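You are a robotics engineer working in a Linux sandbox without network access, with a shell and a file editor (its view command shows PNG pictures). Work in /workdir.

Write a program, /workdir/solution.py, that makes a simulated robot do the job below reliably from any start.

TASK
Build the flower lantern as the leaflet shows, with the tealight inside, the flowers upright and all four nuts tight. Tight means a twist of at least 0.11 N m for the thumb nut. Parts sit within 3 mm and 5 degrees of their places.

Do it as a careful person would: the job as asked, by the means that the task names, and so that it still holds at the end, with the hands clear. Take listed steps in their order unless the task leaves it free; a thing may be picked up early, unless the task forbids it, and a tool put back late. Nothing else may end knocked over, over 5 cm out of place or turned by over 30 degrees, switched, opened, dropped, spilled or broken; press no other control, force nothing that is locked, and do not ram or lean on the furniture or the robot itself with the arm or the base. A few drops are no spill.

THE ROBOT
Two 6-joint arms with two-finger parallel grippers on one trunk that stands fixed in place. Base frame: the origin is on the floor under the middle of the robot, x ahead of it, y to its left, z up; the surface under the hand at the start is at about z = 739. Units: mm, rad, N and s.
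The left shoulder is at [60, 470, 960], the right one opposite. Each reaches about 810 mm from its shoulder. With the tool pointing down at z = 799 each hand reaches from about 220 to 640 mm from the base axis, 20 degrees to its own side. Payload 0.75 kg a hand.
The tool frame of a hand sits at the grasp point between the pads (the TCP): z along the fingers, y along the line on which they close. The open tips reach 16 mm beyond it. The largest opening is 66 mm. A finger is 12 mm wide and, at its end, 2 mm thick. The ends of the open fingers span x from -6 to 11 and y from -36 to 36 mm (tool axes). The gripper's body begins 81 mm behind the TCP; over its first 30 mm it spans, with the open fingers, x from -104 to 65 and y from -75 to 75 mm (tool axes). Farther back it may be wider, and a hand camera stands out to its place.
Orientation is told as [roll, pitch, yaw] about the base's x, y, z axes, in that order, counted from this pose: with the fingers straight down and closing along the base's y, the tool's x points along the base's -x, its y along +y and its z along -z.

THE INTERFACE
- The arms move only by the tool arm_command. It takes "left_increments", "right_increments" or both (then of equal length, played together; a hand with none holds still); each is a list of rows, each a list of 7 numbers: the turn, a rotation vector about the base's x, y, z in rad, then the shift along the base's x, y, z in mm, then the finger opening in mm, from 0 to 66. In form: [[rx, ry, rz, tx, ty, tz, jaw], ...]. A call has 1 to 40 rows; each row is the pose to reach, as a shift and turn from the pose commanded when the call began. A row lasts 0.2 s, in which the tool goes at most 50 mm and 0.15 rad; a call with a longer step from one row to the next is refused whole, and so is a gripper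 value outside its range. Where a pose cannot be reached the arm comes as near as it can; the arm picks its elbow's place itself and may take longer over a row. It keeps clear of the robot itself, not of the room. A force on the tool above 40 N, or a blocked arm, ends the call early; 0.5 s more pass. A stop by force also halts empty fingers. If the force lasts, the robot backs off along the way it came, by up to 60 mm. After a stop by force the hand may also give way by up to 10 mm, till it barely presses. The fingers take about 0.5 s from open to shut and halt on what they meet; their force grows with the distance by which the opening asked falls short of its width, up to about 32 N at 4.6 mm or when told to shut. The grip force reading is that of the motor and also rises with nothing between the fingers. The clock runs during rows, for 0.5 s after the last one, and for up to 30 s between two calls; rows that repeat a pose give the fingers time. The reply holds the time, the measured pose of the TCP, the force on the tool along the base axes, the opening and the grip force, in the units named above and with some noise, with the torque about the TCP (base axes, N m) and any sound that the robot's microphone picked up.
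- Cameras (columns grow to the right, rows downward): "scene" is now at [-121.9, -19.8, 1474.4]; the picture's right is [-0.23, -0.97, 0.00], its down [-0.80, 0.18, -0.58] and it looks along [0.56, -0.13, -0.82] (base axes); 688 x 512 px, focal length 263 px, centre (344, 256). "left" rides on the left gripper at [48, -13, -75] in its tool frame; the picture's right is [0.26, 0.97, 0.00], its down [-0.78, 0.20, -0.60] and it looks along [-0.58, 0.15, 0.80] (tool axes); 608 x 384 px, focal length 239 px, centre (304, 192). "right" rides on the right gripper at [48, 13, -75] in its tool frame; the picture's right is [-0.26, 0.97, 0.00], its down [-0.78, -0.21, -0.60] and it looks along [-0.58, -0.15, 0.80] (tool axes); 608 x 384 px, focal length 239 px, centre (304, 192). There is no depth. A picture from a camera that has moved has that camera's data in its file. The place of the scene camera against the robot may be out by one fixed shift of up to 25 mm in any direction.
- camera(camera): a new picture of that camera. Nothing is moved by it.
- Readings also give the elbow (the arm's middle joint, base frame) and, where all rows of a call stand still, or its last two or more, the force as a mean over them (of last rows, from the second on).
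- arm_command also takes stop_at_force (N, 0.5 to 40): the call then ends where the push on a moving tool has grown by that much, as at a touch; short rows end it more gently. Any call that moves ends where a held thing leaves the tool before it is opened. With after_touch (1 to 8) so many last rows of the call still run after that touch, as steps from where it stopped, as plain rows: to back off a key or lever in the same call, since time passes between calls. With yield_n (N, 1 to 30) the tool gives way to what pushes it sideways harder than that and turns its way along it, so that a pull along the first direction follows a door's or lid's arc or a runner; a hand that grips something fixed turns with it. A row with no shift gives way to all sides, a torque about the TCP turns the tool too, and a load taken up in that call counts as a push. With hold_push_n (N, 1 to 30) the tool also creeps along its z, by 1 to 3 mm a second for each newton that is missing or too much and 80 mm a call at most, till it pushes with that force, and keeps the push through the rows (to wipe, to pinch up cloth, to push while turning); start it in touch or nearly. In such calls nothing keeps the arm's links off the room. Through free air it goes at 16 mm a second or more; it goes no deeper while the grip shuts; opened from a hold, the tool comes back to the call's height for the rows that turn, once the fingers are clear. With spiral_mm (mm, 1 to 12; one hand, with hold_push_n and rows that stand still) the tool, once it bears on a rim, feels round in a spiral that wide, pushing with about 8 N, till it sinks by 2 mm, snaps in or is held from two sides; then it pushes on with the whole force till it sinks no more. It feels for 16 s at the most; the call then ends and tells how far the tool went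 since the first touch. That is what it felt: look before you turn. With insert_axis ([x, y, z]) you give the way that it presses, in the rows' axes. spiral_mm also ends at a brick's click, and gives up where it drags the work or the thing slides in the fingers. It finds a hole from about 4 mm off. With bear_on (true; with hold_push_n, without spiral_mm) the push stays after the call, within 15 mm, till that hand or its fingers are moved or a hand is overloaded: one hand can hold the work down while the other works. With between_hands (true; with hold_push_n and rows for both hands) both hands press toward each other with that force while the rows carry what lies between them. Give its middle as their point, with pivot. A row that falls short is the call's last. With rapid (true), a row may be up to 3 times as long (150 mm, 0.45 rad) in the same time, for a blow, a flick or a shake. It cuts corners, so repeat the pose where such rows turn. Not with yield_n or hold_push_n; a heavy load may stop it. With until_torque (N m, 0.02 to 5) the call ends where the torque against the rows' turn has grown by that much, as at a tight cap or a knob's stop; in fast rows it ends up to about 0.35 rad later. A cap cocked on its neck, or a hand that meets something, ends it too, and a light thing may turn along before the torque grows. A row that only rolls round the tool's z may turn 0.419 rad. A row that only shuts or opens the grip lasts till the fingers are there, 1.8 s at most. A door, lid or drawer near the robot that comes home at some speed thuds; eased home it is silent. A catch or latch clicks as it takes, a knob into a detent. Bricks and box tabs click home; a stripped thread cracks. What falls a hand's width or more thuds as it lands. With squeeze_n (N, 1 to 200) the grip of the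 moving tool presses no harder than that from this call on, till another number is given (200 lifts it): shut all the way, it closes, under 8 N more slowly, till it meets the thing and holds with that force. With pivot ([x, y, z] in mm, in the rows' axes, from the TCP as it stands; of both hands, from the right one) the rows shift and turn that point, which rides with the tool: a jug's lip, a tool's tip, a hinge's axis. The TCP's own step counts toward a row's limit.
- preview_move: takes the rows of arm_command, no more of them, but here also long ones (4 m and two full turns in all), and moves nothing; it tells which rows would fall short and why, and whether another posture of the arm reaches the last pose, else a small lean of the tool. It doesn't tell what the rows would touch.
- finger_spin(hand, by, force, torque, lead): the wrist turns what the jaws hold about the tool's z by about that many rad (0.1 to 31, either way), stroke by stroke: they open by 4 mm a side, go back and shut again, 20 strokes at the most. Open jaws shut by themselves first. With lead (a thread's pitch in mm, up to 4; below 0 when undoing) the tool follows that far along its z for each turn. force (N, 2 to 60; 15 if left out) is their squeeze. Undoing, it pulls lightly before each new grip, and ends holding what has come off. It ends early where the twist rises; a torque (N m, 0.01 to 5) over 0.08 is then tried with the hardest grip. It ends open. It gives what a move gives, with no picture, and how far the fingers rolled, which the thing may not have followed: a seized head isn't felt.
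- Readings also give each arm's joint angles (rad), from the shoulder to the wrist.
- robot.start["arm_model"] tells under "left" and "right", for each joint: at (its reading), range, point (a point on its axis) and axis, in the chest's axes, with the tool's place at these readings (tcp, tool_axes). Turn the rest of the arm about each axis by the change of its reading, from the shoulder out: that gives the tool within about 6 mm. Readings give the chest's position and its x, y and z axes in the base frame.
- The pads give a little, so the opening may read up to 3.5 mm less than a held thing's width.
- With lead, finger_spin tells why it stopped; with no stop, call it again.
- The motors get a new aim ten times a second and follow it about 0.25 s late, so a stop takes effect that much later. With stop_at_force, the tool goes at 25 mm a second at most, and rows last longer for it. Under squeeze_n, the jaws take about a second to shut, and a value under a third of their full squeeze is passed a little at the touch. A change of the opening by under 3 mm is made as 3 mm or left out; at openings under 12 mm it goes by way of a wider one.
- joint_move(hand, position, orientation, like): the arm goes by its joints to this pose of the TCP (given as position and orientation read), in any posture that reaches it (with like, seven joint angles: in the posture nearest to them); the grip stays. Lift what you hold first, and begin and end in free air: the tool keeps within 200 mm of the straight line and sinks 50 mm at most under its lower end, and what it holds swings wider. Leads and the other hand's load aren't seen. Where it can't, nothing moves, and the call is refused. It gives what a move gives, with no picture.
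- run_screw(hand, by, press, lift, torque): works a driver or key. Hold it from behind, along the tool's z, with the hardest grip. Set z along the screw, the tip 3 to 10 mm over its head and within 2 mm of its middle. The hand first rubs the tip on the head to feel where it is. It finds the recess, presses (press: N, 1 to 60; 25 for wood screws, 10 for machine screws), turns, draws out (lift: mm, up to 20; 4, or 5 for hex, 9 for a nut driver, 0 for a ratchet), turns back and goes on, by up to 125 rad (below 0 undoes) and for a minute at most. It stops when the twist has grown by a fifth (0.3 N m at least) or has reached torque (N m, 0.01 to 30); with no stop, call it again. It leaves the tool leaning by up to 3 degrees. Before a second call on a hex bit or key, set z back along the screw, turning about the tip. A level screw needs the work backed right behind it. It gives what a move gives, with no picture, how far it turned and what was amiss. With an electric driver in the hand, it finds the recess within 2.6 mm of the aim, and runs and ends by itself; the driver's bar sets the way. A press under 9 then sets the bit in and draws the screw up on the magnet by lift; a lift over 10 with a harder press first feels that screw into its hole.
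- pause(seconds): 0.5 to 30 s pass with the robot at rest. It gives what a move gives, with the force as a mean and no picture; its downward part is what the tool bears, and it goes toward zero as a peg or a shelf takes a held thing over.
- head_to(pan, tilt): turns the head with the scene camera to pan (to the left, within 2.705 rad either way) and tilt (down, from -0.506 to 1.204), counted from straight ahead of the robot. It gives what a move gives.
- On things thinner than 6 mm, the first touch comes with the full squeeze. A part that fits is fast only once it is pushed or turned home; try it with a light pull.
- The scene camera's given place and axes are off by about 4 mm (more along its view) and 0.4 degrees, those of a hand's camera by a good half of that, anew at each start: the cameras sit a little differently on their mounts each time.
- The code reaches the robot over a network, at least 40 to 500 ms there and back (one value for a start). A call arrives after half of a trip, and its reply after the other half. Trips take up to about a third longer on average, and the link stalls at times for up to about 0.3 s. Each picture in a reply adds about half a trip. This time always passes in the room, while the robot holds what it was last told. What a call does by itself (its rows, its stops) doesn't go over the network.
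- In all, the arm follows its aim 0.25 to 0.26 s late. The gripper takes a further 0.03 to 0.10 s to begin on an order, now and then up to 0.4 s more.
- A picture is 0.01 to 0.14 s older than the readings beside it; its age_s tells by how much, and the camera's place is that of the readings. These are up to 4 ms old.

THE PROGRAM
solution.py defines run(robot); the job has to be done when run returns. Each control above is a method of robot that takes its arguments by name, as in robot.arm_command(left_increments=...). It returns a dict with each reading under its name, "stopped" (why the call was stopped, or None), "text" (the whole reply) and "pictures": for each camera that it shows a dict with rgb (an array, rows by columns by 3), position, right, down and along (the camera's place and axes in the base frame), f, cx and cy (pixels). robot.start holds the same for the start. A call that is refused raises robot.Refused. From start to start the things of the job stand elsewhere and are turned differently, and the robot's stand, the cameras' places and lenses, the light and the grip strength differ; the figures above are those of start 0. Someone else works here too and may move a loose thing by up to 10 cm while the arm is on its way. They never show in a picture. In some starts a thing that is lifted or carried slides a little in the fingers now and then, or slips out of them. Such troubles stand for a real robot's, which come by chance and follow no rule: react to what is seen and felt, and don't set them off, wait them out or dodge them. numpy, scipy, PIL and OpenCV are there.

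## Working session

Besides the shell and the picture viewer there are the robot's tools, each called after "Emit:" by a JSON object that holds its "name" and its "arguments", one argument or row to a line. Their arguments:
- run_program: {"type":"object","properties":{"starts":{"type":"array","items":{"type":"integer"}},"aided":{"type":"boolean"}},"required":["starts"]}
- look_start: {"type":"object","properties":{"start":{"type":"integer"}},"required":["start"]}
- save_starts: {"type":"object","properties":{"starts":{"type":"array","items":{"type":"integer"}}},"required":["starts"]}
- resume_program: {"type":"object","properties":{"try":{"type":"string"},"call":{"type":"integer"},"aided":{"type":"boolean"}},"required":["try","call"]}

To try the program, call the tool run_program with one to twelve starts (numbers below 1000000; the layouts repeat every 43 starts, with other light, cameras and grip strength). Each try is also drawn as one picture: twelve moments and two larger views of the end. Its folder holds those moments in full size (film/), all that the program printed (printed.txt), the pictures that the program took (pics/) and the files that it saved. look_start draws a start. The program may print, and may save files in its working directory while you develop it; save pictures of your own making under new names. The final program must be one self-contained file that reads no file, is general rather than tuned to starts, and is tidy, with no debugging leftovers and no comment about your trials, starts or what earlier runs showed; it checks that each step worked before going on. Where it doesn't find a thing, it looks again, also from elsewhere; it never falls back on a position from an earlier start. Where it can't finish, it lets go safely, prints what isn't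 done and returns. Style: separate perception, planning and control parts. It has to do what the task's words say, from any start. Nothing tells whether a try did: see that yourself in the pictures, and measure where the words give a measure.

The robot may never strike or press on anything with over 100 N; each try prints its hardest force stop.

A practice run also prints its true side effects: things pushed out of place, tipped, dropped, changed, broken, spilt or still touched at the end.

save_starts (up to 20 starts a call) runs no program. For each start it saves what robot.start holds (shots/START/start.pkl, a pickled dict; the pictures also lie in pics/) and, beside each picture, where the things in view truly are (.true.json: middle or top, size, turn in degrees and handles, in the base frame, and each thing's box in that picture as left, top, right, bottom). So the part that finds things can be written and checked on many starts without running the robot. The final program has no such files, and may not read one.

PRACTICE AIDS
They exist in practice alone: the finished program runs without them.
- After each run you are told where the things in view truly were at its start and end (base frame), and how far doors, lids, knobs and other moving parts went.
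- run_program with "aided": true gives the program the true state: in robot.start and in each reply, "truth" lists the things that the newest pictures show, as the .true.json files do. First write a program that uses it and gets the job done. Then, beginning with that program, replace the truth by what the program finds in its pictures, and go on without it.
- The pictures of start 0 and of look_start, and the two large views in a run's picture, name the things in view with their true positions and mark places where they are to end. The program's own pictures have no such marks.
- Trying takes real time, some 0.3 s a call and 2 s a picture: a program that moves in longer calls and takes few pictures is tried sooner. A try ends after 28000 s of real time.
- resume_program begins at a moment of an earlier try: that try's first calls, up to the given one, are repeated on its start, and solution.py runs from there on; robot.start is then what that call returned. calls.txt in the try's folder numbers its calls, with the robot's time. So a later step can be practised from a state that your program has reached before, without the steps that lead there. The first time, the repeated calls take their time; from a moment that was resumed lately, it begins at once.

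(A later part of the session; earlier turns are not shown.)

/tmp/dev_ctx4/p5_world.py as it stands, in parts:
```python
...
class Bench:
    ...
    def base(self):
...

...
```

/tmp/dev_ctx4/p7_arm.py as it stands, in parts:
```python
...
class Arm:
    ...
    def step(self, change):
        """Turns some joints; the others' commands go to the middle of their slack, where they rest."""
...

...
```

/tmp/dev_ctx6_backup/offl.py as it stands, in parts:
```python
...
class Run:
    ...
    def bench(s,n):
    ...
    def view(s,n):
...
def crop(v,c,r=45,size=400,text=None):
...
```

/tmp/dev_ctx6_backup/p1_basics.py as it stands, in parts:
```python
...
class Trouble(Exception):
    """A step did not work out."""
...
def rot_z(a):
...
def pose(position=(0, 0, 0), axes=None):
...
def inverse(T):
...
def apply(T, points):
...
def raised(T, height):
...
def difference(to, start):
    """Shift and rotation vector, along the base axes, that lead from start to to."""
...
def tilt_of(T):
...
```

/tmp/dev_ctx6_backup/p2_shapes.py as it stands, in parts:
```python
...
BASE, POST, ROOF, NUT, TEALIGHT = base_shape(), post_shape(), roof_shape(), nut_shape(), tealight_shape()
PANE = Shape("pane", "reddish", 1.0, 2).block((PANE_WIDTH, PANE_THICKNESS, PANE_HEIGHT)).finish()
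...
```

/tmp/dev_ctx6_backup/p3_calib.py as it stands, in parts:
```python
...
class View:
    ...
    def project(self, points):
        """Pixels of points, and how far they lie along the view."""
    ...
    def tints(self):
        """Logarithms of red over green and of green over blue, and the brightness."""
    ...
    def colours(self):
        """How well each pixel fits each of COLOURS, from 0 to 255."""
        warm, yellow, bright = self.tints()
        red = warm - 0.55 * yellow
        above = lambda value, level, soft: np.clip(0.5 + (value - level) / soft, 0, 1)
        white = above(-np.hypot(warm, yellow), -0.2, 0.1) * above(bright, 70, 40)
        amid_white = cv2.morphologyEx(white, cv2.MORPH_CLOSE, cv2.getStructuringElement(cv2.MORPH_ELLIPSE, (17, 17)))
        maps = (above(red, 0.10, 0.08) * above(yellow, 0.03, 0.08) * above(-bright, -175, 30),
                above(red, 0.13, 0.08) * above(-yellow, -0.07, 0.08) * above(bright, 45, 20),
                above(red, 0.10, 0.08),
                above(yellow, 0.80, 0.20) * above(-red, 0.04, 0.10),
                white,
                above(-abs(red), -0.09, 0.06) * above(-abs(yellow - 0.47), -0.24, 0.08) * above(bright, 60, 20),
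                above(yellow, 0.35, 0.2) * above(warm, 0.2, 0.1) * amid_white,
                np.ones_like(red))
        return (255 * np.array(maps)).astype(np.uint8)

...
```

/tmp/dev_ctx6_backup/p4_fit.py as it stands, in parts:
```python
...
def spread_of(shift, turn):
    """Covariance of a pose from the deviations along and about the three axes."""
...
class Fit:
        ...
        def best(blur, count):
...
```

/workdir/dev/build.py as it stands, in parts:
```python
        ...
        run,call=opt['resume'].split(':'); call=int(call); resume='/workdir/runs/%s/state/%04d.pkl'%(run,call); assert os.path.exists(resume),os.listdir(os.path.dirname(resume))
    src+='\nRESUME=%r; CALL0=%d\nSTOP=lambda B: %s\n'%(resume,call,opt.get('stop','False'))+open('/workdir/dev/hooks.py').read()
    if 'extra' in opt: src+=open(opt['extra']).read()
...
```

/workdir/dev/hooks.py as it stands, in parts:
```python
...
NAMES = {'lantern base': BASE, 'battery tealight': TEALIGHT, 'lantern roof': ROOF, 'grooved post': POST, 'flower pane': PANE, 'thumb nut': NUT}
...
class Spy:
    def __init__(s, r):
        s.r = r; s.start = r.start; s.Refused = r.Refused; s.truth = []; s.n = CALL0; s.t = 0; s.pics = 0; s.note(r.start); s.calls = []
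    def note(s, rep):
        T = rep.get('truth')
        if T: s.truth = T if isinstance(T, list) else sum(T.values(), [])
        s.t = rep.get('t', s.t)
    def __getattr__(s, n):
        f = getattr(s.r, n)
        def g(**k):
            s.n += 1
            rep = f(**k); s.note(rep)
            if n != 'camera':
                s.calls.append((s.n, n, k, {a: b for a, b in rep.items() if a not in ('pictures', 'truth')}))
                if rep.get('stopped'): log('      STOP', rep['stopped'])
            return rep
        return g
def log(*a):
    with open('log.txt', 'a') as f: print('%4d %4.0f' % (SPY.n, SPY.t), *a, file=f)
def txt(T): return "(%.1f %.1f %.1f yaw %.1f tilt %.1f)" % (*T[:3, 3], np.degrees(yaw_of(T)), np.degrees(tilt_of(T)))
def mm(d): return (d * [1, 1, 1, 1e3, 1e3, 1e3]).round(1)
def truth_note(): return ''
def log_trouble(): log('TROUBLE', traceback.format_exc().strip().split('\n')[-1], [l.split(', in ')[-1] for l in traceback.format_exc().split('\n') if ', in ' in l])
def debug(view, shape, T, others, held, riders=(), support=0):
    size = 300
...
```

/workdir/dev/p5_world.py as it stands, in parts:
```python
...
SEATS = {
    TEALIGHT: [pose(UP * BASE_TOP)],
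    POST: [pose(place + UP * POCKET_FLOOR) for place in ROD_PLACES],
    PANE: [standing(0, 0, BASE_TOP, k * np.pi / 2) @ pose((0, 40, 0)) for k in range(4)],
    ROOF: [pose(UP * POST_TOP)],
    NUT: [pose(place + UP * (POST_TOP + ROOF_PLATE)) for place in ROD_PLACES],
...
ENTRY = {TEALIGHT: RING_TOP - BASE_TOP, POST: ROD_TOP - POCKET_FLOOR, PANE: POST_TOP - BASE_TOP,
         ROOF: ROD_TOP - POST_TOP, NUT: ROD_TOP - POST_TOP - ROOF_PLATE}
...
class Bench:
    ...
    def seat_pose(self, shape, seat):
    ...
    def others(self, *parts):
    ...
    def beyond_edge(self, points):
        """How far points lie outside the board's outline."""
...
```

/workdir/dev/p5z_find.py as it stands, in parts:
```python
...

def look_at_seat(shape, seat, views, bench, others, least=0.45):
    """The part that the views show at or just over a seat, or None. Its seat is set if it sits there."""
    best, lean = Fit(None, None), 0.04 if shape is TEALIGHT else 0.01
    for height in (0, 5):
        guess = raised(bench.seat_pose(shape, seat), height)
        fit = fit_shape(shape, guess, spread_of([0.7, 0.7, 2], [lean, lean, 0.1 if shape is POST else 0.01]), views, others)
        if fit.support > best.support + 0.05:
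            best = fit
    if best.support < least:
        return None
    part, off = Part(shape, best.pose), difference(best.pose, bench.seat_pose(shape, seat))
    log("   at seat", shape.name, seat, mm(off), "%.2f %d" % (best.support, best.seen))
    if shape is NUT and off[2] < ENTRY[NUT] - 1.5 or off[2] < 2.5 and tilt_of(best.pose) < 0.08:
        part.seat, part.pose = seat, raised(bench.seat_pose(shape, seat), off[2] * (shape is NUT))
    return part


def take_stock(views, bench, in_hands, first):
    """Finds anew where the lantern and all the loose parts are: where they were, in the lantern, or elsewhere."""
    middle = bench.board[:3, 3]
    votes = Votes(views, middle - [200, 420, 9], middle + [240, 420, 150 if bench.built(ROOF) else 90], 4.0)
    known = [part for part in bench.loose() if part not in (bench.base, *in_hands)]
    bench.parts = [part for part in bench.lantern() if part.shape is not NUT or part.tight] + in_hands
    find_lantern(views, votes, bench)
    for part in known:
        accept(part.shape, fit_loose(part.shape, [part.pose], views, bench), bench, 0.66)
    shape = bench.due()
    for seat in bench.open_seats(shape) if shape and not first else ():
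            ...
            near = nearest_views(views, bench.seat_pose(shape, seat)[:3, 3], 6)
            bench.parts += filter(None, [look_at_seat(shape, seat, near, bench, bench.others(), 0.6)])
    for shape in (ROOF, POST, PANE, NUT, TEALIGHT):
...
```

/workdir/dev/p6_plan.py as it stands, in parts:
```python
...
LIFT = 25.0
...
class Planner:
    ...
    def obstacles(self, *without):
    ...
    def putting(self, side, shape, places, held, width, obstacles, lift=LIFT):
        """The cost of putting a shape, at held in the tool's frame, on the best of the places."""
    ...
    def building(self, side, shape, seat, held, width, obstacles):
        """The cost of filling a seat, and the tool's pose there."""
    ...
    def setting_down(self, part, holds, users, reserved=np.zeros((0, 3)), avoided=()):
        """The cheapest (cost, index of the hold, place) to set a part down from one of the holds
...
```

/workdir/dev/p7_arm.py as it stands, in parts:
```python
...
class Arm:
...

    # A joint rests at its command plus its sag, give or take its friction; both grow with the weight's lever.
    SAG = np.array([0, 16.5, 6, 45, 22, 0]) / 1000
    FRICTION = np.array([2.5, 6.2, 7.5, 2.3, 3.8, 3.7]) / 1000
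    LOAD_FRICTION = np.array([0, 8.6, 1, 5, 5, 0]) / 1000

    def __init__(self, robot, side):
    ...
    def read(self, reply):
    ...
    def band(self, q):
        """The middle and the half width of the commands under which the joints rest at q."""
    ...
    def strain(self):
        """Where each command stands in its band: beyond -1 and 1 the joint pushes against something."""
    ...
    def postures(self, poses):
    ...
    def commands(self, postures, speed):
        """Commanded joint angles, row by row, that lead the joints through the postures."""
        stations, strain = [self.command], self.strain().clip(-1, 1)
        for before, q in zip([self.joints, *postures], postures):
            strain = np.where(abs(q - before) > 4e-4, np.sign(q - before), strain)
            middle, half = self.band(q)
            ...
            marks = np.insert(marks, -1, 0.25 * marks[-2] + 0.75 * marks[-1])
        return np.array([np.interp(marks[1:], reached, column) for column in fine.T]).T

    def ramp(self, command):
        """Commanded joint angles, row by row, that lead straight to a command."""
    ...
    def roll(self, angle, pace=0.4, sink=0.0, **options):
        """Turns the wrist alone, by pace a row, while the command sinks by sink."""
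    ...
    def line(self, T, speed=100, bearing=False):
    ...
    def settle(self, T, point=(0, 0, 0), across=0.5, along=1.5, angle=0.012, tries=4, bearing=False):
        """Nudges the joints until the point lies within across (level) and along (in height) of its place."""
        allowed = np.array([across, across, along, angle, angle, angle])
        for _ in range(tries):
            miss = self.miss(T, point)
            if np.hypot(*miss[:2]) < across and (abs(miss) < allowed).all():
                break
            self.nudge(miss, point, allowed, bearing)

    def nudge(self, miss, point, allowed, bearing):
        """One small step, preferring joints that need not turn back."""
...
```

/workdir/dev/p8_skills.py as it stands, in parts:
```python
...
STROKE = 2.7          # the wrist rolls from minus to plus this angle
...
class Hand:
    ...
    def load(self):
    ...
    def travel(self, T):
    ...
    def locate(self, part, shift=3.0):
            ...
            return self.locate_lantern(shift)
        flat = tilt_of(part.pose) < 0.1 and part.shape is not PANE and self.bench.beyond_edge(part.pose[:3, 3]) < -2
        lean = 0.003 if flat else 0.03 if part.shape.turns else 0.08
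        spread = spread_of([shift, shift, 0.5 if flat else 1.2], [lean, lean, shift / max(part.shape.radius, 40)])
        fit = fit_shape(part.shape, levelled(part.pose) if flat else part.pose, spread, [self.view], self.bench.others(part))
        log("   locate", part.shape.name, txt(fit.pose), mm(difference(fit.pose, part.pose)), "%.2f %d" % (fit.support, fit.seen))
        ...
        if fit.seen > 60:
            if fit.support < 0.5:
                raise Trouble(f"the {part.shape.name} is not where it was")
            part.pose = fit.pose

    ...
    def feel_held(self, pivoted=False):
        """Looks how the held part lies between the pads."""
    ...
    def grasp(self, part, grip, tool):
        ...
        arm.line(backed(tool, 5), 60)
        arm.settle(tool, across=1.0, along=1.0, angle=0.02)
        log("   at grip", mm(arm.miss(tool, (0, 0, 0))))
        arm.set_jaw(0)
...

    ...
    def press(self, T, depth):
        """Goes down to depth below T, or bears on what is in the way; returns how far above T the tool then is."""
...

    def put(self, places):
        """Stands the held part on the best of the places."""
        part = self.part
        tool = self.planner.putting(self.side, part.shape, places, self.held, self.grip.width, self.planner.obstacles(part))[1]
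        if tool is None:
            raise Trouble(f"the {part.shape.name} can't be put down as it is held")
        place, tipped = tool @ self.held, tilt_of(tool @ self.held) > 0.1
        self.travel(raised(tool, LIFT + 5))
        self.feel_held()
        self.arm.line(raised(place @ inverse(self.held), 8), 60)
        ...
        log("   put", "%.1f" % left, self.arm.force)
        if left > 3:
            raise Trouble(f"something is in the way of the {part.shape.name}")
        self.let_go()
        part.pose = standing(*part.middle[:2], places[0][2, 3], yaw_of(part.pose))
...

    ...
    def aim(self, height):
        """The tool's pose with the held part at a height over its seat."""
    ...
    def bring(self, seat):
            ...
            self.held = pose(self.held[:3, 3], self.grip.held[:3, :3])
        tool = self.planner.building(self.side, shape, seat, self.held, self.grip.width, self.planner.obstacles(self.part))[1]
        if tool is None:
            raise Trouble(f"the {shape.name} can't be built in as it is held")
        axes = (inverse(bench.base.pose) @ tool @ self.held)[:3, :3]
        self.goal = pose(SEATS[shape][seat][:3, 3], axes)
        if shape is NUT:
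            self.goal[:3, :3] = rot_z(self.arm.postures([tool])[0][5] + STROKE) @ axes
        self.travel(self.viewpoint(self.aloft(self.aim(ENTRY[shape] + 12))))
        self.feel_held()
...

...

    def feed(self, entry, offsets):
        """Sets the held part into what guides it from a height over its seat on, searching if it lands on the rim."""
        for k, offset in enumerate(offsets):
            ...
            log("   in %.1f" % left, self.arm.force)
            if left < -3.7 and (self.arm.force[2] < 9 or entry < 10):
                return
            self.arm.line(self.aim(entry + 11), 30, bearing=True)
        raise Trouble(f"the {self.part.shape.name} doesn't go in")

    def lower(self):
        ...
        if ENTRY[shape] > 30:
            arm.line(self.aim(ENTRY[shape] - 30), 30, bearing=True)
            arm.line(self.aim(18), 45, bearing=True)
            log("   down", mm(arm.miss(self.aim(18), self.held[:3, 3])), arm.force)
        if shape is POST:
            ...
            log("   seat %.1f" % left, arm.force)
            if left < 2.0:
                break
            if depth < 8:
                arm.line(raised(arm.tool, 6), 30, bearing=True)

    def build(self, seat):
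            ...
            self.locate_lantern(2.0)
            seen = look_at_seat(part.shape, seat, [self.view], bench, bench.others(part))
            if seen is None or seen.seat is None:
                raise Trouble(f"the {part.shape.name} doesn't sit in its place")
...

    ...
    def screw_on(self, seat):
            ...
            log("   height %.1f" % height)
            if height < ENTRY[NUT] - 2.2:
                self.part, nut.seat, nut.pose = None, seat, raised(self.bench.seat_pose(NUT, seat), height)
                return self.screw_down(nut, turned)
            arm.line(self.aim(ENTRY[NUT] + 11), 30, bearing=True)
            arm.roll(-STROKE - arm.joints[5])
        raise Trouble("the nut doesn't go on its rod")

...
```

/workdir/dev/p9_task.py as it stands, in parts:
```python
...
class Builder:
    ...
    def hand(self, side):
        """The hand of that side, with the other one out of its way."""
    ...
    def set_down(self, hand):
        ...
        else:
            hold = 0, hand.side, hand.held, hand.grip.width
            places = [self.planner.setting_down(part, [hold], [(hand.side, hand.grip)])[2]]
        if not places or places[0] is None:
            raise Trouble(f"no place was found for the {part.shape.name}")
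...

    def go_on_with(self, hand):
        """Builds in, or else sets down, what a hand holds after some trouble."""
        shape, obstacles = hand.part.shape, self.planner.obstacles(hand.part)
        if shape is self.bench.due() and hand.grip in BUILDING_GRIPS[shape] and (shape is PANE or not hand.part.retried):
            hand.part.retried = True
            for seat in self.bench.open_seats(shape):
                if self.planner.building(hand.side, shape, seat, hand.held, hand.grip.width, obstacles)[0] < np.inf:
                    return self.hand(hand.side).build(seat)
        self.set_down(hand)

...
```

```bash
cd /workdir; cat dev/cl.py; python3 dev/cl.py 031_start58 105 113 | cut -c1-200; python3 dev/cl.py 031_start78 1055 1063 | cut -c1-200; cat dev/band.py | head -60; grep -h "at grip" runs/031_start*/log.txt | sed 's/.*at grip \[//; s/\]//' | python3 -c "
import sys,numpy as np
a=np.array([list(map(float,l.split())) for l in sys.stdin]); print(len(a)); 
for k in (50,75,90,97,100): print(k,np.percentile(np.hypot(a[:,0],a[:,1]),k).round(1),np.percentile(abs(a[:,2]),k).round(1))"
```

```text
import pickle,sys,numpy as np
np.set_printoptions(precision=2,suppress=True,linewidth=200)
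C=pickle.load(open('/workdir/runs/%s/calls.pkl'%sys.argv[1],'rb')); a,b=int(sys.argv[2]),int(sys.argv[3])
for n,name,kw,rep in C:
    if a<=n<=b:
        s='left' if 'left_increments' in kw or kw.get('hand')=='left' else 'right'
        r=kw.get(s+'_increments',[[0]*7])
        print(n,name[:5],s[0],len(r),np.array(r[-1][3:]).round(1),'pos',rep[s+'_position'],'F',rep[s+'_ft_force'],'w',rep[s+'_grip_width'], 'STOP' if rep['stopped'] else '')
105 arm_c l 16 [ 253.7 -364.  -173.7   56. ] pos [509.5, 78.0, 823.1] F [1.0, -1.0, 1.5] w 55.8 
107 arm_c l 3 [  2.    1.8 -23.4  56. ] pos [509.3, 79.9, 800.1] F [-3.0, 2.4, 2.3] w 55.8 
108 arm_c l 3 [ -5.4   0.4 -23.   56. ] pos [506.0, 81.6, 778.2] F [1.9, -1.4, 0.8] w 55.8 
109 arm_c l 1 [ 1.1 -1.1 -3.6 56. ] pos [505.2, 80.9, 772.2] F [-9.2, 8.3, 1.1] w 55.8 
110 arm_c l 1 [ 2.2 -0.4  2.3 56. ] pos [506.4, 81.1, 772.1] F [-6.8, 5.7, 0.2] w 55.8 
111 arm_c l 1 [ 0.2 -0.2  2.5 56. ] pos [508.2, 79.8, 776.1] F [-8.3, 8.2, 0.7] w 55.8 
112 arm_c l 1 [-3.2  2.2 -4.6 56. ] pos [504.9, 81.5, 770.8] F [2.5, -2.4, 0.6] w 55.8 
113 arm_c l 1 [0. 0. 0. 0.] pos [505.0, 81.7, 770.6] F [-0.9, 0.7, 2.4] w 35.9 
1055 arm_c r 16 [ 179.6  -51.9 -138.8   34. ] pos [457.7, -57.1, 811.8] F [1.4, 1.6, 1.9] w 34.0 
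1057 arm_c r 4 [ -3.    1.9 -22.2  34. ] pos [456.2, -58.7, 790.1] F [-1.9, -2.6, 1.5] w 34.0 
1058 arm_c r 3 [ -1.    0.7 -17.6  34. ] pos [454.8, -57.9, 774.4] F [1.4, 2.2, 2.3] w 34.0 
1059 arm_c r 1 [ 0.9 -0.7 -6.1 34. ] pos [453.5, -58.3, 767.8] F [1.2, 0.3, 1.9] w 34.0 
1060 arm_c r 1 [ 2.  -0.2  0.  34. ] pos [453.9, -57.9, 766.5] F [0.8, 1.3, 6.2] w 34.3 
1061 arm_c r 1 [ 2.  -0.1  3.4 34. ] pos [455.1, -59.6, 766.5] F [-2.3, -2.2, 2.6] w 34.0 
1062 arm_c r 1 [-0.5  1.6  1.8 34. ] pos [454.6, -59.9, 766.6] F [-5.5, -5.7, 0.6] w 34.0 
1063 arm_c r 1 [0. 0. 0. 0.] pos [454.7, -59.9, 766.6] F [-1.2, -1.0, 2.3] w 16.8 
exec(open('/workdir/dev/lib.py').read())
def data(run):
    C=pickle.load(open('/workdir/runs/%s/calls.pkl'%run,'rb')); out={'left':[],'right':[]}
    S=pickle.load(open(sorted(glob.glob('/workdir/runs/%s/state/*.pkl'%run))[0],'rb'))
    for side in SIDES:
        K=Kinematics((60,470*SIDES[side],960),np.eye(4)); K.errors=S['arms'][side]['errors']; order=None; q=None
        for n,name,kw,rep in C:
            if name=='joint_move' and kw['hand']==side: order=pose(kw['position'],tool_axes(*kw['orientation'])); passed=None
            elif name=='arm_command' and side+'_increments' in kw and order is not None:
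                P=[order]+[moved(order,np.r_[r[3:6],r[:3]]) for r in kw[side+'_increments']]; order=P[-1]
                passed=[K.solve(T) for T in P[-4:]]
            else: continue
            qn=K.solve(pose(rep[side+'_position'],tool_axes(*rep[side+'_orientation'])))
            if passed is not None and q is not None and not rep['stopped'] and all(p is not None for p in passed) and 'out of reach' not in rep['text']:
                out[side].append(dict(n=n,q=qn,went=qn-q,cmd=passed[-1],last=passed[-1]-passed[max(len(passed)-3,0)],lev=K.weight_arms(qn+K.errors[:6]),F=np.array(rep[side+'_ft_force']),rows=len(kw[side+'_increments']),w=rep[side+'_grip_width']))
            q=qn
    return out
if __name__=='__main__':
    SAG,FR,LF=Arm.SAG,Arm.FRICTION,Arm.LOAD_FRICTION
    ALL={}
    for s in (44,47,49,52,55,58,59,66,78):
        D=ALL[s]=data('031_start%d'%s)
        for side in SIDES:
            d=D[side]; g=lambda k:np.array([x[k] for x in d]); e=g('cmd')-g('q')+SAG*g('lev'); half=FR+LF*abs(g('lev')); sg=np.sign(g('went'))
            ok=(abs(g('went'))>0.004)&(g('went')*g('last')>0)&(g('F')[:,2:]<4)
            t=''
            for j in range(6):
                m=ok[:,j]; A=np.c_[np.ones(m.sum()),(sg*half)[m,j]]; y=e[m,j]; w=np.ones(len(y))
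                for _ in range(8): p=np.linalg.lstsq(A*w[:,None],y*w,rcond=None)[0]; r=y-A@p; w=1/np.sqrt(1+(r/0.002)**2)
                t+=' | %5.1f x%.2f s%.1f'%(p[0]*1e3,p[1],1.48*np.median(abs(r))*1e3)
            print(s,side[0],t)
    pickle.dump(ALL,open('/tmp/band.pkl','wb'))
157
50 0.6 0.4
75 0.9 0.7
90 1.0 1.1
97 1.7 2.0
100 5.8 69.2
```

```bash
cd /workdir; export OMP_NUM_THREADS=1 OPENBLAS_NUM_THREADS=1; python3 dev/band.py; cat /tmp/a.txt /tmp/b.txt | wc -l
```

```text
44 l  |   1.3 x1.05 s2.3 |   1.4 x0.95 s3.3 |  -0.8 x0.95 s4.4 |  -1.4 x1.03 s3.8 |   0.2 x0.89 s3.8 |   1.2 x1.24 s4.2
44 r  |  -0.3 x0.96 s1.8 |   1.6 x1.05 s3.0 |  -0.2 x1.02 s4.2 |  -0.2 x0.66 s2.3 |   0.1 x0.80 s3.8 |  -0.2 x1.02 s3.5
47 l  |   0.6 x1.21 s1.9 |   2.3 x1.02 s2.6 |  -2.2 x0.86 s3.6 |  -0.4 x0.72 s3.5 |   0.8 x0.92 s4.9 |   0.7 x0.75 s3.9
47 r  |   0.5 x1.03 s2.3 |   2.2 x1.05 s3.0 |  -1.3 x0.80 s4.9 |   0.3 x0.24 s2.9 |   0.6 x0.65 s4.5 |   3.9 x1.35 s6.8
49 l  |   0.3 x1.02 s2.9 |   2.8 x1.00 s4.5 |  -3.5 x0.93 s8.5 |   0.8 x0.51 s2.9 |   0.5 x0.67 s5.5 |  -0.2 x0.66 s4.7
49 r  |   0.2 x1.07 s2.1 |   2.2 x1.03 s2.8 |  -1.0 x0.79 s4.0 |   0.4 x0.79 s2.9 |   0.1 x0.73 s4.2 |   2.1 x1.44 s5.3
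52 l  |  -0.6 x1.33 s2.5 |   2.2 x1.00 s2.6 |  -1.9 x0.72 s4.0 |  -0.5 x0.74 s3.2 |   1.4 x0.77 s4.1 |  -0.1 x0.65 s4.6
52 r  |  -1.0 x1.01 s2.1 |   2.1 x1.00 s3.1 |  -2.0 x0.99 s4.4 |   0.9 x0.32 s2.7 |   1.2 x0.72 s4.3 |   1.5 x1.82 s6.4
55 l  |  -0.2 x1.33 s1.4 |  -0.5 x0.97 s2.8 |   1.9 x0.95 s4.8 |  -0.1 x0.46 s3.2 |  -0.4 x0.64 s3.9 |   0.4 x0.63 s4.1
55 r  |   0.8 x1.24 s1.9 |   3.6 x0.98 s2.4 |  -2.5 x0.78 s3.8 |  -0.3 x0.75 s3.2 |   1.7 x0.98 s4.0 |   2.5 x1.16 s5.7
58 l  |  -0.5 x0.68 s1.5 |   3.3 x1.04 s2.5 |  -2.2 x0.70 s4.3 |  -0.4 x0.56 s2.9 |   0.5 x0.75 s4.1 |   0.3 x1.13 s3.7
58 r  |   0.4 x1.15 s1.4 |   1.2 x1.06 s3.2 |  -1.1 x0.81 s4.5 |   0.2 x0.56 s2.9 |   0.6 x0.77 s4.5 |   2.5 x1.87 s5.7
59 l  |  -0.4 x1.01 s1.9 |   0.8 x0.96 s2.8 |  -0.2 x0.87 s4.0 |  -0.1 x0.73 s2.9 |   0.1 x1.12 s4.1 |  -0.2 x1.11 s4.4
59 r  |   0.3 x0.86 s1.9 |   1.2 x1.02 s2.6 |  -0.3 x1.01 s3.9 |  -0.3 x0.89 s2.3 |  -0.2 x0.86 s3.4 |   0.4 x1.17 s4.0
66 l  |  -0.1 x1.00 s2.5 |   1.8 x1.06 s2.4 |  -0.5 x0.71 s4.2 |  -0.4 x0.35 s2.3 |   0.4 x0.49 s4.8 |   0.7 x1.04 s2.9
66 r  |   0.2 x1.30 s1.4 |   2.0 x0.95 s2.3 |  -1.7 x0.74 s4.2 |   0.6 x0.55 s2.7 |   0.1 x0.74 s4.8 |   1.0 x1.09 s5.2
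78 l  |   0.0 x1.25 s2.6 |   1.8 x1.04 s3.1 |  -1.7 x0.82 s5.6 |   0.7 x0.61 s2.7 |  -0.7 x0.79 s4.4 |  -0.0 x1.22 s4.6
78 r  |   0.2 x1.01 s2.3 |   2.4 x1.04 s4.8 |  -1.4 x0.82 s7.4 |   0.2 x0.87 s2.2 |   0.6 x0.40 s5.6 |   0.8 x1.46 s4.8
12
```

```bash
cd /workdir; grep -h "locate nut\|TROUBLE" runs/031_start55/log.txt runs/031_start78/log.txt| cut -c1-140; grep -h "locate " runs/031_start*/log.txt | awk '{print $4, $(NF-1)}' | sort | awk '{a[$1]=a[$1]" "$2} END{for(k in a) print k, a[k]}' | cut -c1-400
```

```text
 319  450    locate nut (463.2 -174.5 750.8 yaw -0.0 tilt 0.0) [-0.  -0.6  0.2 -7.4  3.6 -0. ] 0.95 307
 334  466    locate nut (401.8 -267.5 750.8 yaw 30.9 tilt 0.0) [-0.4  0.3  0.   0.   0.9  0. ] 0.91 316
 336  470    locate nut (392.6 -167.2 750.6 yaw 0.0 tilt 0.0) [ 0.7 -0.4  0.1  1.  -2.2  0. ] 0.95 309
 351  486    locate nut (344.1 -251.5 750.6 yaw 60.6 tilt 0.0) [-0.4  0.4 -0.2 -0.4  0.8  0. ] 0.93 316
 563  780    locate nut (402.1 -267.9 750.6 yaw 30.9 tilt 0.0) [ 0.2 -0.4 -0.2 -0.1 -0.2 -0. ] 0.91 306
 664  900    locate nut (343.6 -251.9 750.5 yaw 60.6 tilt 0.1) [-0.5 -0.5 -0.2 -0.3  0.1  0. ] 0.91 309
 754 1014    locate nut (310.9 -301.8 748.7 yaw -2.5 tilt 89.1) [ -0.6   0.   -0.6  38.4 -72.9 -17.2] 0.60 261
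 769 1030    locate nut (423.9 -269.3 750.0 yaw -29.4 tilt 0.0) [ 4.5 -2.6 -0.8  0.1  0.6 -0.1] 0.95 276
 771 1035    locate nut (424.4 -269.3 750.4 yaw -29.4 tilt 0.0) [ 0.5  0.   0.4 -0.  -0.1 -0. ] 0.92 308
 871 1162    locate nut (548.4 -32.7 751.0 yaw -0.0 tilt 0.0) [-0.4 -0.6 -0.2 -3.5 -5.3  0. ] 0.47 311
 871 1162 TROUBLE <run_path>.Trouble: the nut is not where it was ['work', 'step', 'step', 'shift', 'take', 'grasp', 'locate']
 932 1255    locate nut (548.5 -32.8 751.2 yaw -0.0 tilt 0.0) [-0.6 -0.1 -0.1 15.2 -8.7 -0. ] 0.48 316
 932 1255 TROUBLE <run_path>.Trouble: the nut is not where it was ['work', 'step', 'step', 'shift', 'take', 'grasp', 'locate']
 993 1350    locate nut (548.5 -32.8 750.8 yaw -0.0 tilt 0.0) [ -0.4   0.   -0.4  23.7 -10.9  -0. ] 0.47 320
 993 1350 TROUBLE <run_path>.Trouble: the nut is not where it was ['work', 'step', 'step', 'shift', 'take', 'grasp', 'locate']
1054 1446    locate nut (548.3 -32.8 750.8 yaw -0.0 tilt 0.0) [ -0.8  -0.2  -0.   15.5 -12.9  -0. ] 0.47 316
1054 1446 TROUBLE <run_path>.Trouble: the nut is not where it was ['work', 'step', 'step', 'shift', 'take', 'grasp', 'locate']
  84  152    locate nut (393.1 -128.7 748.2 yaw 0.0 tilt 0.0) [-5.8 -3.1 -0.   5.6 -7.3  0. ] 0.05 331
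  84  152 TROUBLE <run_path>.Trouble: the nut is not where it was ['work', 'step', 'step', 'move_lantern', '<genexpr>', 'shift', 'take', 'gr
 439  642 TROUBLE <run_path>.Trouble: the pane doesn't sit in its place ['work', 'step', 'step', 'build']
 610  909    locate nut (325.2 -218.9 748.6 yaw 0.0 tilt 0.0) [ 0.1 -0.2  0.1  3.6 14.3  0. ] 0.78 326
 723 1053    locate nut (379.7 -204.5 748.1 yaw -0.0 tilt 0.0) [  1.    0.6   0.4  14.7 -13.4   0. ] 0.86 316
 807 1224 TROUBLE <run_path>.Trouble: the right arm was stopped: stopped in row 24 (right hand): the held thing left the tool; the commanded
 947 1438    locate nut (347.2 -152.6 748.5 yaw 0.0 tilt 0.1) [ -0.1  -0.4   0.1 -24.5 -25.6   0. ] 0.75 316
1056 1578    locate nut (455.8 -61.4 748.1 yaw -0.0 tilt 0.0) [ -0.    0.4  -0.1  -2.3 -27.    0. ] 0.65 325
1066 1588 TROUBLE <run_path>.Trouble: the nut can't be built in as it is held ['work', 'step', 'step', 'build', 'bring']
tealight  0.00 0.75 0.83 0.84 0.84 0.85 0.87 0.89 0.89 0.90 0.91 0.92 0.92 0.94 0.94 0.94 0.95 0.96 0.97 0.97 0.97 0.98 1.00
nut  0.05 0.06 0.47 0.47 0.47 0.48 0.60 0.65 0.71 0.73 0.74 0.74 0.75 0.75 0.76 0.78 0.78 0.78 0.79 0.80 0.83 0.85 0.85 0.85 0.86 0.86 0.86 0.87 0.88 0.88 0.88 0.88 0.89 0.89 0.90 0.90 0.90 0.90 0.91 0.91 0.91 0.91 0.91 0.92 0.92 0.92 0.92 0.92 0.92 0.92 0.93 0.94 0.94 0.94 0.95 0.95 0.95 0.95 0.95 0.95 0.95 0.95 0.97 0.97 0.98
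roof  0.06 0.78 0.79 0.80 0.83 0.84 0.85 0.86 0.87 0.87 0.88 0.88 0.88 0.90 0.90 0.90 0.91 0.91 0.92
post  0.56 0.59 0.61 0.66 0.72 0.73 0.74 0.75 0.77 0.77 0.78 0.79 0.81 0.81 0.81 0.83 0.84 0.85 0.85 0.87 0.88 0.88 0.89 0.89 0.90 0.90 0.91 0.91 0.91 0.92 0.92 0.92 0.93 0.93 0.94 0.95 0.95 0.96
pane  0.79 0.82 0.82 0.84 0.85 0.86 0.86 0.86 0.87 0.87 0.87 0.87 0.88 0.88 0.88 0.88 0.89 0.89 0.89 0.89 0.90 0.90 0.90 0.90 0.91 0.91 0.92 0.92 0.92 0.92 0.93 0.93 0.94 0.94 0.94 0.95
```

```bash
cd /workdir; export OMP_NUM_THREADS=1 OPENBLAS_NUM_THREADS=1; cat > /tmp/v.py <<'E'
exec(open('/workdir/dev/offl.py').read())
ims=[]
for run,n,c in (('031_start55',871,(548.4,-32.7,762)),('031_start78',1056,(455.8,-61.4,759)),('031_start78',766,None)):
    R=Run(run); v=R.view(n)
    if c is None: c=apply(v.tool,(0,0,7))
    ims.append(crop(v,c,22,300)); p,_=v.project(np.array(c,float)); w,y,b=v.tints()
    for d in ((6,0),(-6,0),(0,6),(0,-6),(40,0)):
        i,j=int(p[1]+d[1]),int(p[0]+d[0]); print(run,d,v.rgb[i,j],'warm %.2f yellow %.2f bright %.0f'%(w[i,j],y[i,j],b[i,j]))
cv2.imwrite('/tmp/m.png',np.hstack(ims))
E
python3 /tmp/v.py
```

```text
031_start55 (6, 0) [252 240 160] warm 0.05 yellow 0.45 bright 224
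031_start55 (-6, 0) [254 247 194] warm 0.02 yellow 0.25 bright 268
031_start55 (0, 6) [255 252 182] warm 0.01 yellow 0.33 bright 258
031_start55 (0, -6) [255 244 158] warm 0.05 yellow 0.44 bright 246
031_start55 (40, 0) [176 154 118] warm 0.12 yellow 0.27 bright 175
031_start78 (6, 0) [235 215 124] warm 0.06 yellow 0.56 bright 216
031_start78 (-6, 0) [242 208  93] warm 0.12 yellow 0.80 bright 208
031_start78 (0, 6) [175 145  58] warm 0.16 yellow 0.89 bright 149
031_start78 (0, -6) [253 222 107] warm 0.10 yellow 0.72 bright 225
031_start78 (40, 0) [125 101  72] warm 0.18 yellow 0.32 bright 118
031_start78 (6, 0) [193 162  72] warm 0.15 yellow 0.80 bright 161
031_start78 (-6, 0) [37 16  0] warm 0.70 yellow 1.74 bright 24
031_start78 (0, 6) [26 12  0] warm 0.65 yellow 1.25 bright 19
031_start78 (0, -6) [227 217 178] warm 0.02 yellow 0.21 bright 233
031_start78 (40, 0) [41 34 27] warm 0.14 yellow 0.21 bright 43
```

View /tmp/m.png

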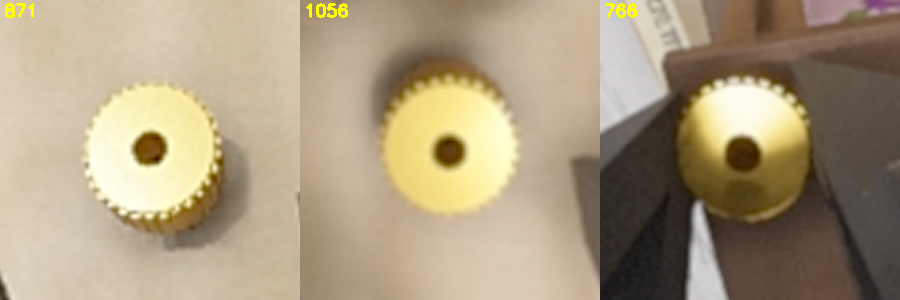

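```bash
cd /workdir; cat > /tmp/e1.py <<'E'
from dev.sub import sub
sub('p3_calib.py','''                above(yellow, 0.80, 0.20) * above(-red, 0.04, 0.10),
''','''                np.maximum(above(yellow, 0.80, 0.20), above(yellow, 0.24, 0.10) * above(bright, 212, 20)) * above(-red, 0.04, 0.10),
''')
sub('p7_arm.py','''    SAG = np.array([0, 16.5, 6, 45, 22, 0]) / 1000
    FRICTION = np.array([2.5, 6.2, 7.5, 2.3, 3.8, 3.7]) / 1000
    LOAD_FRICTION = np.array([0, 8.6, 1, 5, 5, 0]) / 1000
''','''    SAG = np.array([0, 15.5, 7.4, 45, 22, 0]) / 1000
    FRICTION = np.array([2.6, 6.2, 6.1, 1.4, 2.9, 3.7]) / 1000
    LOAD_FRICTION = np.array([0, 8.6, 0.8, 3, 3.8, 0]) / 1000
''')
sub('p7_arm.py','''        stations, strain = [self.command], self.strain().clip(-1, 1)
        for before, q in zip([self.joints, *postures], postures):
''','''        stations, strain = [self.taut(postures[0] - self.joints)], self.strain().clip(-1, 1)
        for before, q in zip([self.joints, *postures], postures):
''')
sub('p7_arm.py','''        return np.array([np.interp(marks[1:], reached, column) for column in fine.T]).T
''','''        rows = np.array([np.interp(marks[1:], reached, column) for column in fine.T]).T
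        return np.vstack([self.ramp(stations[0]), rows]) if abs(stations[0] - self.command).max() > 0.003 else rows

    def taut(self, step):
        """The command at which no joint has moved yet, but all are about to make their step."""
        middle, half = self.band(self.joints)
        slack = (abs(step) > 4e-4) & (np.sign(step) * self.strain() < 0.8)
        return np.where(slack, middle + 0.8 * np.sign(step) * half, self.command)
''')
sub('p7_arm.py','''        for _ in range(tries):
            miss = self.miss(T, point)
            if np.hypot(*miss[:2]) < across and (abs(miss) < allowed).all():
                break
            self.nudge(miss, point, allowed, bearing)
''','''        for k in range(tries):
            miss = self.miss(T, point)
            if np.hypot(*miss[:2]) < across and (abs(miss) < allowed).all() or (miss[2] < -1 and self.force[2] > 9):
                break
            self.nudge(miss * (1 if k < 2 else 0.6), point, allowed, bearing)
''')
E
python3 -c "exec(open('/tmp/e1.py').read())"; cat /tmp/a.txt /tmp/b.txt | wc -l
```

```text
17
```

```bash
cd /workdir; python3 - <<'E'
import glob,re,collections
D=collections.defaultdict(list)
for f in sorted(glob.glob('runs/031_start*/log.txt')):
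    sh=None; cur=[]
    for l in open(f):
        m=re.search(r'BUILD (\w+)',l)
        if m:
            if cur: D[sh].append('/'.join(cur))
            sh=m.group(1); cur=[]
        m=re.search(r'^\s*\d+\s+\d+\s+seat (\S+)',l)
        if m: cur.append(m.group(1))
    if cur: D[sh].append('/'.join(cur))
for k,v in D.items(): print(k,' '.join(v))
E
python3 dev/st.py 031 post | cut -c1-170 | head -50
```

```text
tealight 0.0 0.0 -0.1 0.1 0.5 0.7 0.5 -0.3 0.3
post 0.2 -0.3 -0.3 1.5 0.9 0.3 0.7 1.3 0.3 0.5 -0.0 0.4 1.2 0.5 1.3 1.4 1.8 0.3 1.0 1.5 -0.7 0.1 -0.2 -0.0 -0.9 0.6 0.6 -0.6 0.0 0.6 0.9 1.1 1.1 0.2 0.4 0.3
pane 58.4/5.0/5.1 0.4 -0.3 -0.0 -1.5 0.2 1.3 -0.5 -1.8 -1.2 -0.5 0.2 -0.7 -1.5 -1.7 -3.1 0.5 1.4 1.9 0.3 0.7 -0.6 -0.6 -0.2 -0.3 -1.4 -0.2 -0.5 0.1 -0.3 -2.0 0.5 0.1 1.1 1.2 1.9
roof 1.2 0.8 1.6 1.0 -1.5 -1.1 1.2 2.8/2.2/1.8
start43 
start44 @122 -7.1/-1 -1.8/10 -5.7/4 s0.2 z-0.3 | @161 -0.7/6 -6.1/2 -6.7/5 s-0.3 z1.7 | @201 -8.9/1 -6.1/2 s-0.3 z-0.4 | @231 -4.2/1 -0.7/13 -4.6/7 s1.5 z2.6 TROUBLE z-0.
start47 @153 -7.5/3 -1.0/10 -5.2/12 s0.9 z-0.2 | @189 -3.6/1 -7.3/1 -5.6/5 s0.3 z0.1 | @233 0.3/13 -8.4/-2 -0.8/12 -0.9/8 -5.1/4 s0.7 z0.9 | @284 -0.6/7 0.1/8 0.9/9 -0.6/
start49 @129 -7.4/2 -1.8/11 -5.6/7 s0.3 z0.6 | @167 -7.0/3 -1.1/10 -4.5/2 s0.5 z0.9 | @204 -7.3/3 -5.9/7 s-0.0 z1.4 | @234 -7.3/3 -5.4/10 s0.4 z1.9
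start52 @167 -7.5/3 -0.7/15 -0.6/11 -4.5/3 s1.2 z-0.7 | @211 -5.7/3 -5.8/6 s0.5 z-0.9 | @246 -7.8/2 -4.6/11 s1.3 z0.4 | @280 -8.2/2 -4.5/6 s1.4 z0.5
start55 @107 -5.6/2 -1.0/12 -0.0/10 -0.5/11 -0.9/10 -1.1/11 -1.6/11 -0.6/10 -4.0/6 s1.8 z1.2 | @181 -6.4/3 -1.2/14 -1.5/8 -1.1/5 -5.7/7 s0.3 z-0.2 | @227 1.0/11 0.2/3 2.0
start58 @207 -6.8/2 -2.2/6 -6.1/2 s-0.7 z0.7 | @240 -8.6/2 -5.5/2 s0.1 z0.1 | @268 -6.4/3 -6.1/6 s-0.2 z4.8 TROUBLE z-2.7 | @355 -8.4/2 -5.9/8 s-0.0 z-0.1
start59 @145 -0.0/15 -8.9/0 -3.0/6 -6.5/3 s-0.9 z0.8 | @185 -1.1/6 -7.0/3 -1.0/8 -5.4/5 s0.6 z0. | @224 -6.8/1 -5.4/9 s0.6 z4.3 TROUBLE z-1.7 | @313 -6.9/2 -6.4/6 s-0.6 z
start66 @129 -8.7/4 -5.9/9 s0.0 z1.6 | @160 -7.4/1 -4.0/2 s0.6 z0.9 | @190 -8.7/3 -0.3/14 -1.6/13 -1.7/10 -5.3/6 s0.9 z1.3 | @242 -7.1/2 -4.8/8 s1.1 z1.
start78 @212 -9.5/-0 -4.7/3 s1.1 z0.4 | @245 -6.2/2 -1.7/10 -5.7/5 s0.2 z0.6 | @281 -9.0/2 -5.6/11 s0.4 z0.7 | @312 -9.7/1 -5.7/13 s0.3 z0.9
```

```bash
cd /workdir; cat > /tmp/e1.py <<'E'
from dev.sub import sub
P='p8_skills.py'
sub(P,'''        flat = tilt_of(part.pose) < 0.1 and part.shape is not PANE and self.bench.beyond_edge(part.pose[:3, 3]) < -2
        lean = 0.003 if flat else 0.03 if part.shape.turns else 0.08
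        spread = spread_of([shift, shift, 0.5 if flat else 1.2], [lean, lean, shift / max(part.shape.radius, 40)])
''','''        on_edge = -2 < self.bench.beyond_edge(part.pose[:3, 3]) < part.shape.radius
        flat = part.shape is not PANE and not on_edge and tilt_of(part.pose) < (0.1 if part.shape.turns else 0.5)
        lean = 0.003 if flat else 0.03 if part.shape.turns else 0.05
        spread = spread_of([shift, shift, 0.5 if flat else 0.9], [lean, lean, shift / max(part.shape.radius, 40)])
''')
sub(P,'''            if fit.support < 0.5:
                raise Trouble(f"the {part.shape.name} is not where it was")
''','''            if fit.support < (0.35 if np.linalg.norm((fit.pose - part.pose)[:3, 3]) < shift else 0.5):
                raise Trouble(f"the {part.shape.name} is not where it was")
''')
sub(P,'''        arm.settle(tool, across=1.0, along=1.0, angle=0.02)
''','''        arm.settle(tool, across=1.0, along=1.0, angle=0.02, tries=6)
''')
sub(P,'''    def put(self, places):
        """Stands the held part on the best of the places."""
        part = self.part
        tool = self.planner.putting(self.side, part.shape, places, self.held, self.grip.width, self.planner.obstacles(part))[1]
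        if tool is None:
            raise Trouble(f"the {part.shape.name} can't be put down as it is held")
        place, tipped = tool @ self.held, tilt_of(tool @ self.held) > 0.1
        self.travel(raised(tool, LIFT + 5))
''','''    def ways_held(self):
        """The poses in the tool's frame to plan with: as the part is held and, if that is near enough, as it was to be."""
        off = difference(*(held @ pose(self.grip.point) for held in (self.held, self.grip.held)))
        return [self.held, self.grip.held][:2 if np.linalg.norm(off[:3]) < 5 and np.linalg.norm(off[3:]) < 0.1 else 1]

    def placing(self, places, lift=LIFT):
        """The pose in which the held part is best let go on one of the places, or None."""
        for held in self.ways_held():
            tool = self.planner.putting(self.side, self.part.shape, places, held, self.grip.width, self.planner.obstacles(self.part), lift)[1]
            if tool is not None:
                return tool @ held

    def seating(self, seat):
        return self.placing([self.bench.seat_pose(self.part.shape, seat)], ENTRY[self.part.shape] + 12)

    def put(self, places):
        """Stands the held part on the best of the places."""
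        part, place = self.part, self.placing(places)
        if place is None:
            raise Trouble(f"the {part.shape.name} can't be put down as it is held")
        tipped = tilt_of(place) > 0.1
        self.travel(raised(place @ inverse(self.held), LIFT + 5))
''')
sub(P,'''        if left > 3:
            raise Trouble(f"something is in the way of the {part.shape.name}")
''','''        if left > 4:
            raise Trouble(f"something is in the way of the {part.shape.name}")
''')
sub(P,'''        tool = self.planner.building(self.side, shape, seat, self.held, self.grip.width, self.planner.obstacles(self.part))[1]
        if tool is None:
            raise Trouble(f"the {shape.name} can't be built in as it is held")
        axes = (inverse(bench.base.pose) @ tool @ self.held)[:3, :3]
        self.goal = pose(SEATS[shape][seat][:3, 3], axes)
        if shape is NUT:
            self.goal[:3, :3] = rot_z(self.arm.postures([tool])[0][5] + STROKE) @ axes
''','''        place = self.seating(seat)
        if place is None:
            raise Trouble(f"the {shape.name} can't be built in as it is held")
        axes = (inverse(bench.base.pose) @ place)[:3, :3]
        self.goal = pose(SEATS[shape][seat][:3, 3], axes)
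        if shape is NUT:
            self.goal[:3, :3] = rot_z(self.arm.postures([place @ inverse(self.held)])[0][5] + STROKE) @ axes
''')
sub(P,'''            if left < -3.7 and (self.arm.force[2] < 9 or entry < 10):
                return
''','''            if left < -3.7 and (self.arm.force[2] < 9 or entry < 10) and (self.part.shape is not PANE or self.went_straight(entry)):
                return
''')
sub(P,'''    def feed(self, entry, offsets):
''','''    def went_straight(self, entry):
        """Whether the held part is seen to be in its guides, and not just to have turned or slid between the pads."""
        before = self.held
        self.feel_held(True)
        turn = np.linalg.norm(difference(self.held, before)[3:])
        log("   straight %.3f %.1f" % (turn, self.arm.tool[2, 3] - self.aim(entry)[2, 3]))
        return turn < 0.045 and self.arm.tool[2, 3] < self.aim(entry)[2, 3] - 2.5

    def feed(self, entry, offsets):
''')
sub(P,'''            arm.line(self.aim(ENTRY[shape] - 30), 30, bearing=True)
            arm.line(self.aim(18), 45, bearing=True)
''','''            if any(self.press(self.aim(ENTRY[shape] - depth), 0) > 5 for depth in (17, 29)):
                raise Trouble(f"the {shape.name} jams")
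            arm.line(self.aim(18), 45, bearing=True)
''')
sub(P,'''            if left < 2.0:
                break
            if depth < 8:
                arm.line(raised(arm.tool, 6), 30, bearing=True)
''','''            if left < (2.0 if depth < 8 else 3.6):
                return
            arm.line(raised(arm.tool, 6), 30, bearing=True)
        raise Trouble(f"the {shape.name} doesn't go home")
''')
sub(P,'''            seen = look_at_seat(part.shape, seat, [self.view], bench, bench.others(part))
''','''            seen = look_at_seat(part.shape, seat, [self.view], bench, bench.others(part), 0.4, 9.0)
''')
sub(P,'''            if height < ENTRY[NUT] - 2.2:
''','''            if height < ENTRY[NUT] - 1:
''')
sub(P,'''            arm.line(self.aim(ENTRY[NUT] + 11), 30, bearing=True)
            arm.roll(-STROKE - arm.joints[5])
''','''            arm.roll(-STROKE - arm.joints[5], sink=-1.0)
            arm.line(self.aim(ENTRY[NUT] + 11), 30, bearing=True)
''')
sub('p5z_find.py','''def look_at_seat(shape, seat, views, bench, others, least=0.45):
    """The part that the views show at or just over a seat, or None. Its seat is set if it sits there."""
''','''def look_at_seat(shape, seat, views, bench, others, least, slack):
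    """The part that the views show at or just over a seat, or None. Its seat is set if it seems less than slack over it."""
''')
sub('p5z_find.py','''    if shape is NUT and off[2] < ENTRY[NUT] - 1.5 or off[2] < 2.5 and tilt_of(best.pose) < 0.08:
''','''    if shape is NUT and off[2] < ENTRY[NUT] or off[2] < slack and tilt_of(best.pose) < 0.03 * slack:
''')
sub('p5z_find.py','''look_at_seat(shape, seat, near, bench, bench.others(), 0.6)''','''look_at_seat(shape, seat, near, bench, bench.others(), 0.6, 2.8)''')
P='p9_task.py'
sub(P,'''            hold = 0, hand.side, hand.held, hand.grip.width
            places = [self.planner.setting_down(part, [hold], [(hand.side, hand.grip)])[2]]
''','''            holds = [(0, hand.side, held, hand.grip.width) for held in hand.ways_held()]
            places = [self.planner.setting_down(part, holds, [(hand.side, hand.grip)])[2]]
''')
sub(P,'''        shape, obstacles = hand.part.shape, self.planner.obstacles(hand.part)
''','''        shape = hand.part.shape
''')
sub(P,'''                if self.planner.building(hand.side, shape, seat, hand.held, hand.grip.width, obstacles)[0] < np.inf:
''','''                if hand.seating(seat) is not None:
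''')
sub('hooks.py','''        if T: s.truth = T if isinstance(T, list) else sum(T.values(), [])
        s.t = rep.get('t', s.t)
''','''        s.t = rep.get('t', s.t)
        if T: s.truth = T if isinstance(T, list) else sum(T.values(), []); s.watch()
    def watch(s):
        B = [t for t in s.truth if t['name'] == 'lantern base' and 'centre' in t]
        if not B: return
        b = B[0]; near = [t for t in s.truth if t['name'] in NAMES and 'centre' in t and t is not b and np.hypot(t['centre'][0] - b['centre'][0], t['centre'][1] - b['centre'][1]) < 64 and t['centre'][2] < 880]
        s.seen = getattr(s, 'seen', {}) if 'seen' in vars(s) else {}
        for t in [b] + near:
            if t['name'] == 'thumb nut': continue
            a = np.degrees(np.arctan2(t['centre'][1] - b['centre'][1], t['centre'][0] - b['centre'][0]))
            key = t['name'][-4:] + ('@%d' % (round(a / 45) * 45) if NAMES[t['name']] in (POST, PANE) else '')
            usual = {'base': 809, 'ight': 786, 'post': 810, 'pane': 813, 'roof': 877}[key[:4]]
            now = (t['centre'][2] - usual, t['tilt'])
            was = s.seen.get(key, (0, 0))
            if abs(now[0] - was[0]) >= 2 or abs(now[1] - was[1]) >= 2:
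                s.seen[key] = now
                with open('watch.txt', 'a') as f: print(s.n, round(s.t), key, *now, file=f)
''')
sub('hooks.py',"s.truth = []; s.n = CALL0;","s.truth = []; s.seen = {}; s.n = CALL0;")
sub('hooks.py',"""        s.seen = getattr(s, 'seen', {}) if 'seen' in vars(s) else {}\n""","")
E
python3 -c "exec(open('/tmp/e1.py').read())"; grep -h "   true" runs/031_start47/log.txt | tail -3; grep -h -A1 "at seat" runs/031_start47/log.txt | head; python3 - <<'E'
import json,glob
f=sorted(glob.glob('/workdir/runs/031_start47/pics/*.true.json'))
print(len(f)); 
if f: print([(t['name'],t.get('centre'),t.get('tilt')) for t in (lambda d:d if isinstance(d,list) else sum([v for v in d.values() if isinstance(v,list)],[]))(json.load(open(f[-1])))])
E
cat /tmp/a.txt /tmp/b.txt | wc -l
```

```text
 901 1337         true [406.0, -201.0, 869.0] -137.0 0 mine-true [ 0.7 -5.3 -5.6]
 911 1351         true [403.0, -203.0, 868.0] -91.0 0 mine-true [ 1.7 -5.3 -4.1]
 930 1372         true [424.0, -152.0, 809.0] -156.0 0 mine-true [ 1.3 -4.7 -3.9]
 132  209    at seat tealight 0 [ 0.6  0.8 -0.2 -1.1  0.1 -0. ] 0.85 298
 132  209 sites 19.1 [(449, 32), (449, -128), (449, -128), (449, -128)]
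--
 189  290    at seat post 0 [-0.   0.1 -0.2  2.2  1.5  6.5] 0.86 604
 189  290 sites 14.3 [(452, 32), (452, -148), (452, -148), (452, -148)]
--
 233  351    at seat post 3 [ -0.3   0.1   0.1   1.8   1.6 -14.8] 0.95 811
 233  351 sites 99.8 [(452, 32), (452, -48), (452, -48), (452, 192)]
--
 284  424    at seat post 1 [-0.2  0.3  0.9 -2.1 -4.  10.3] 0.82 769
0
29
```

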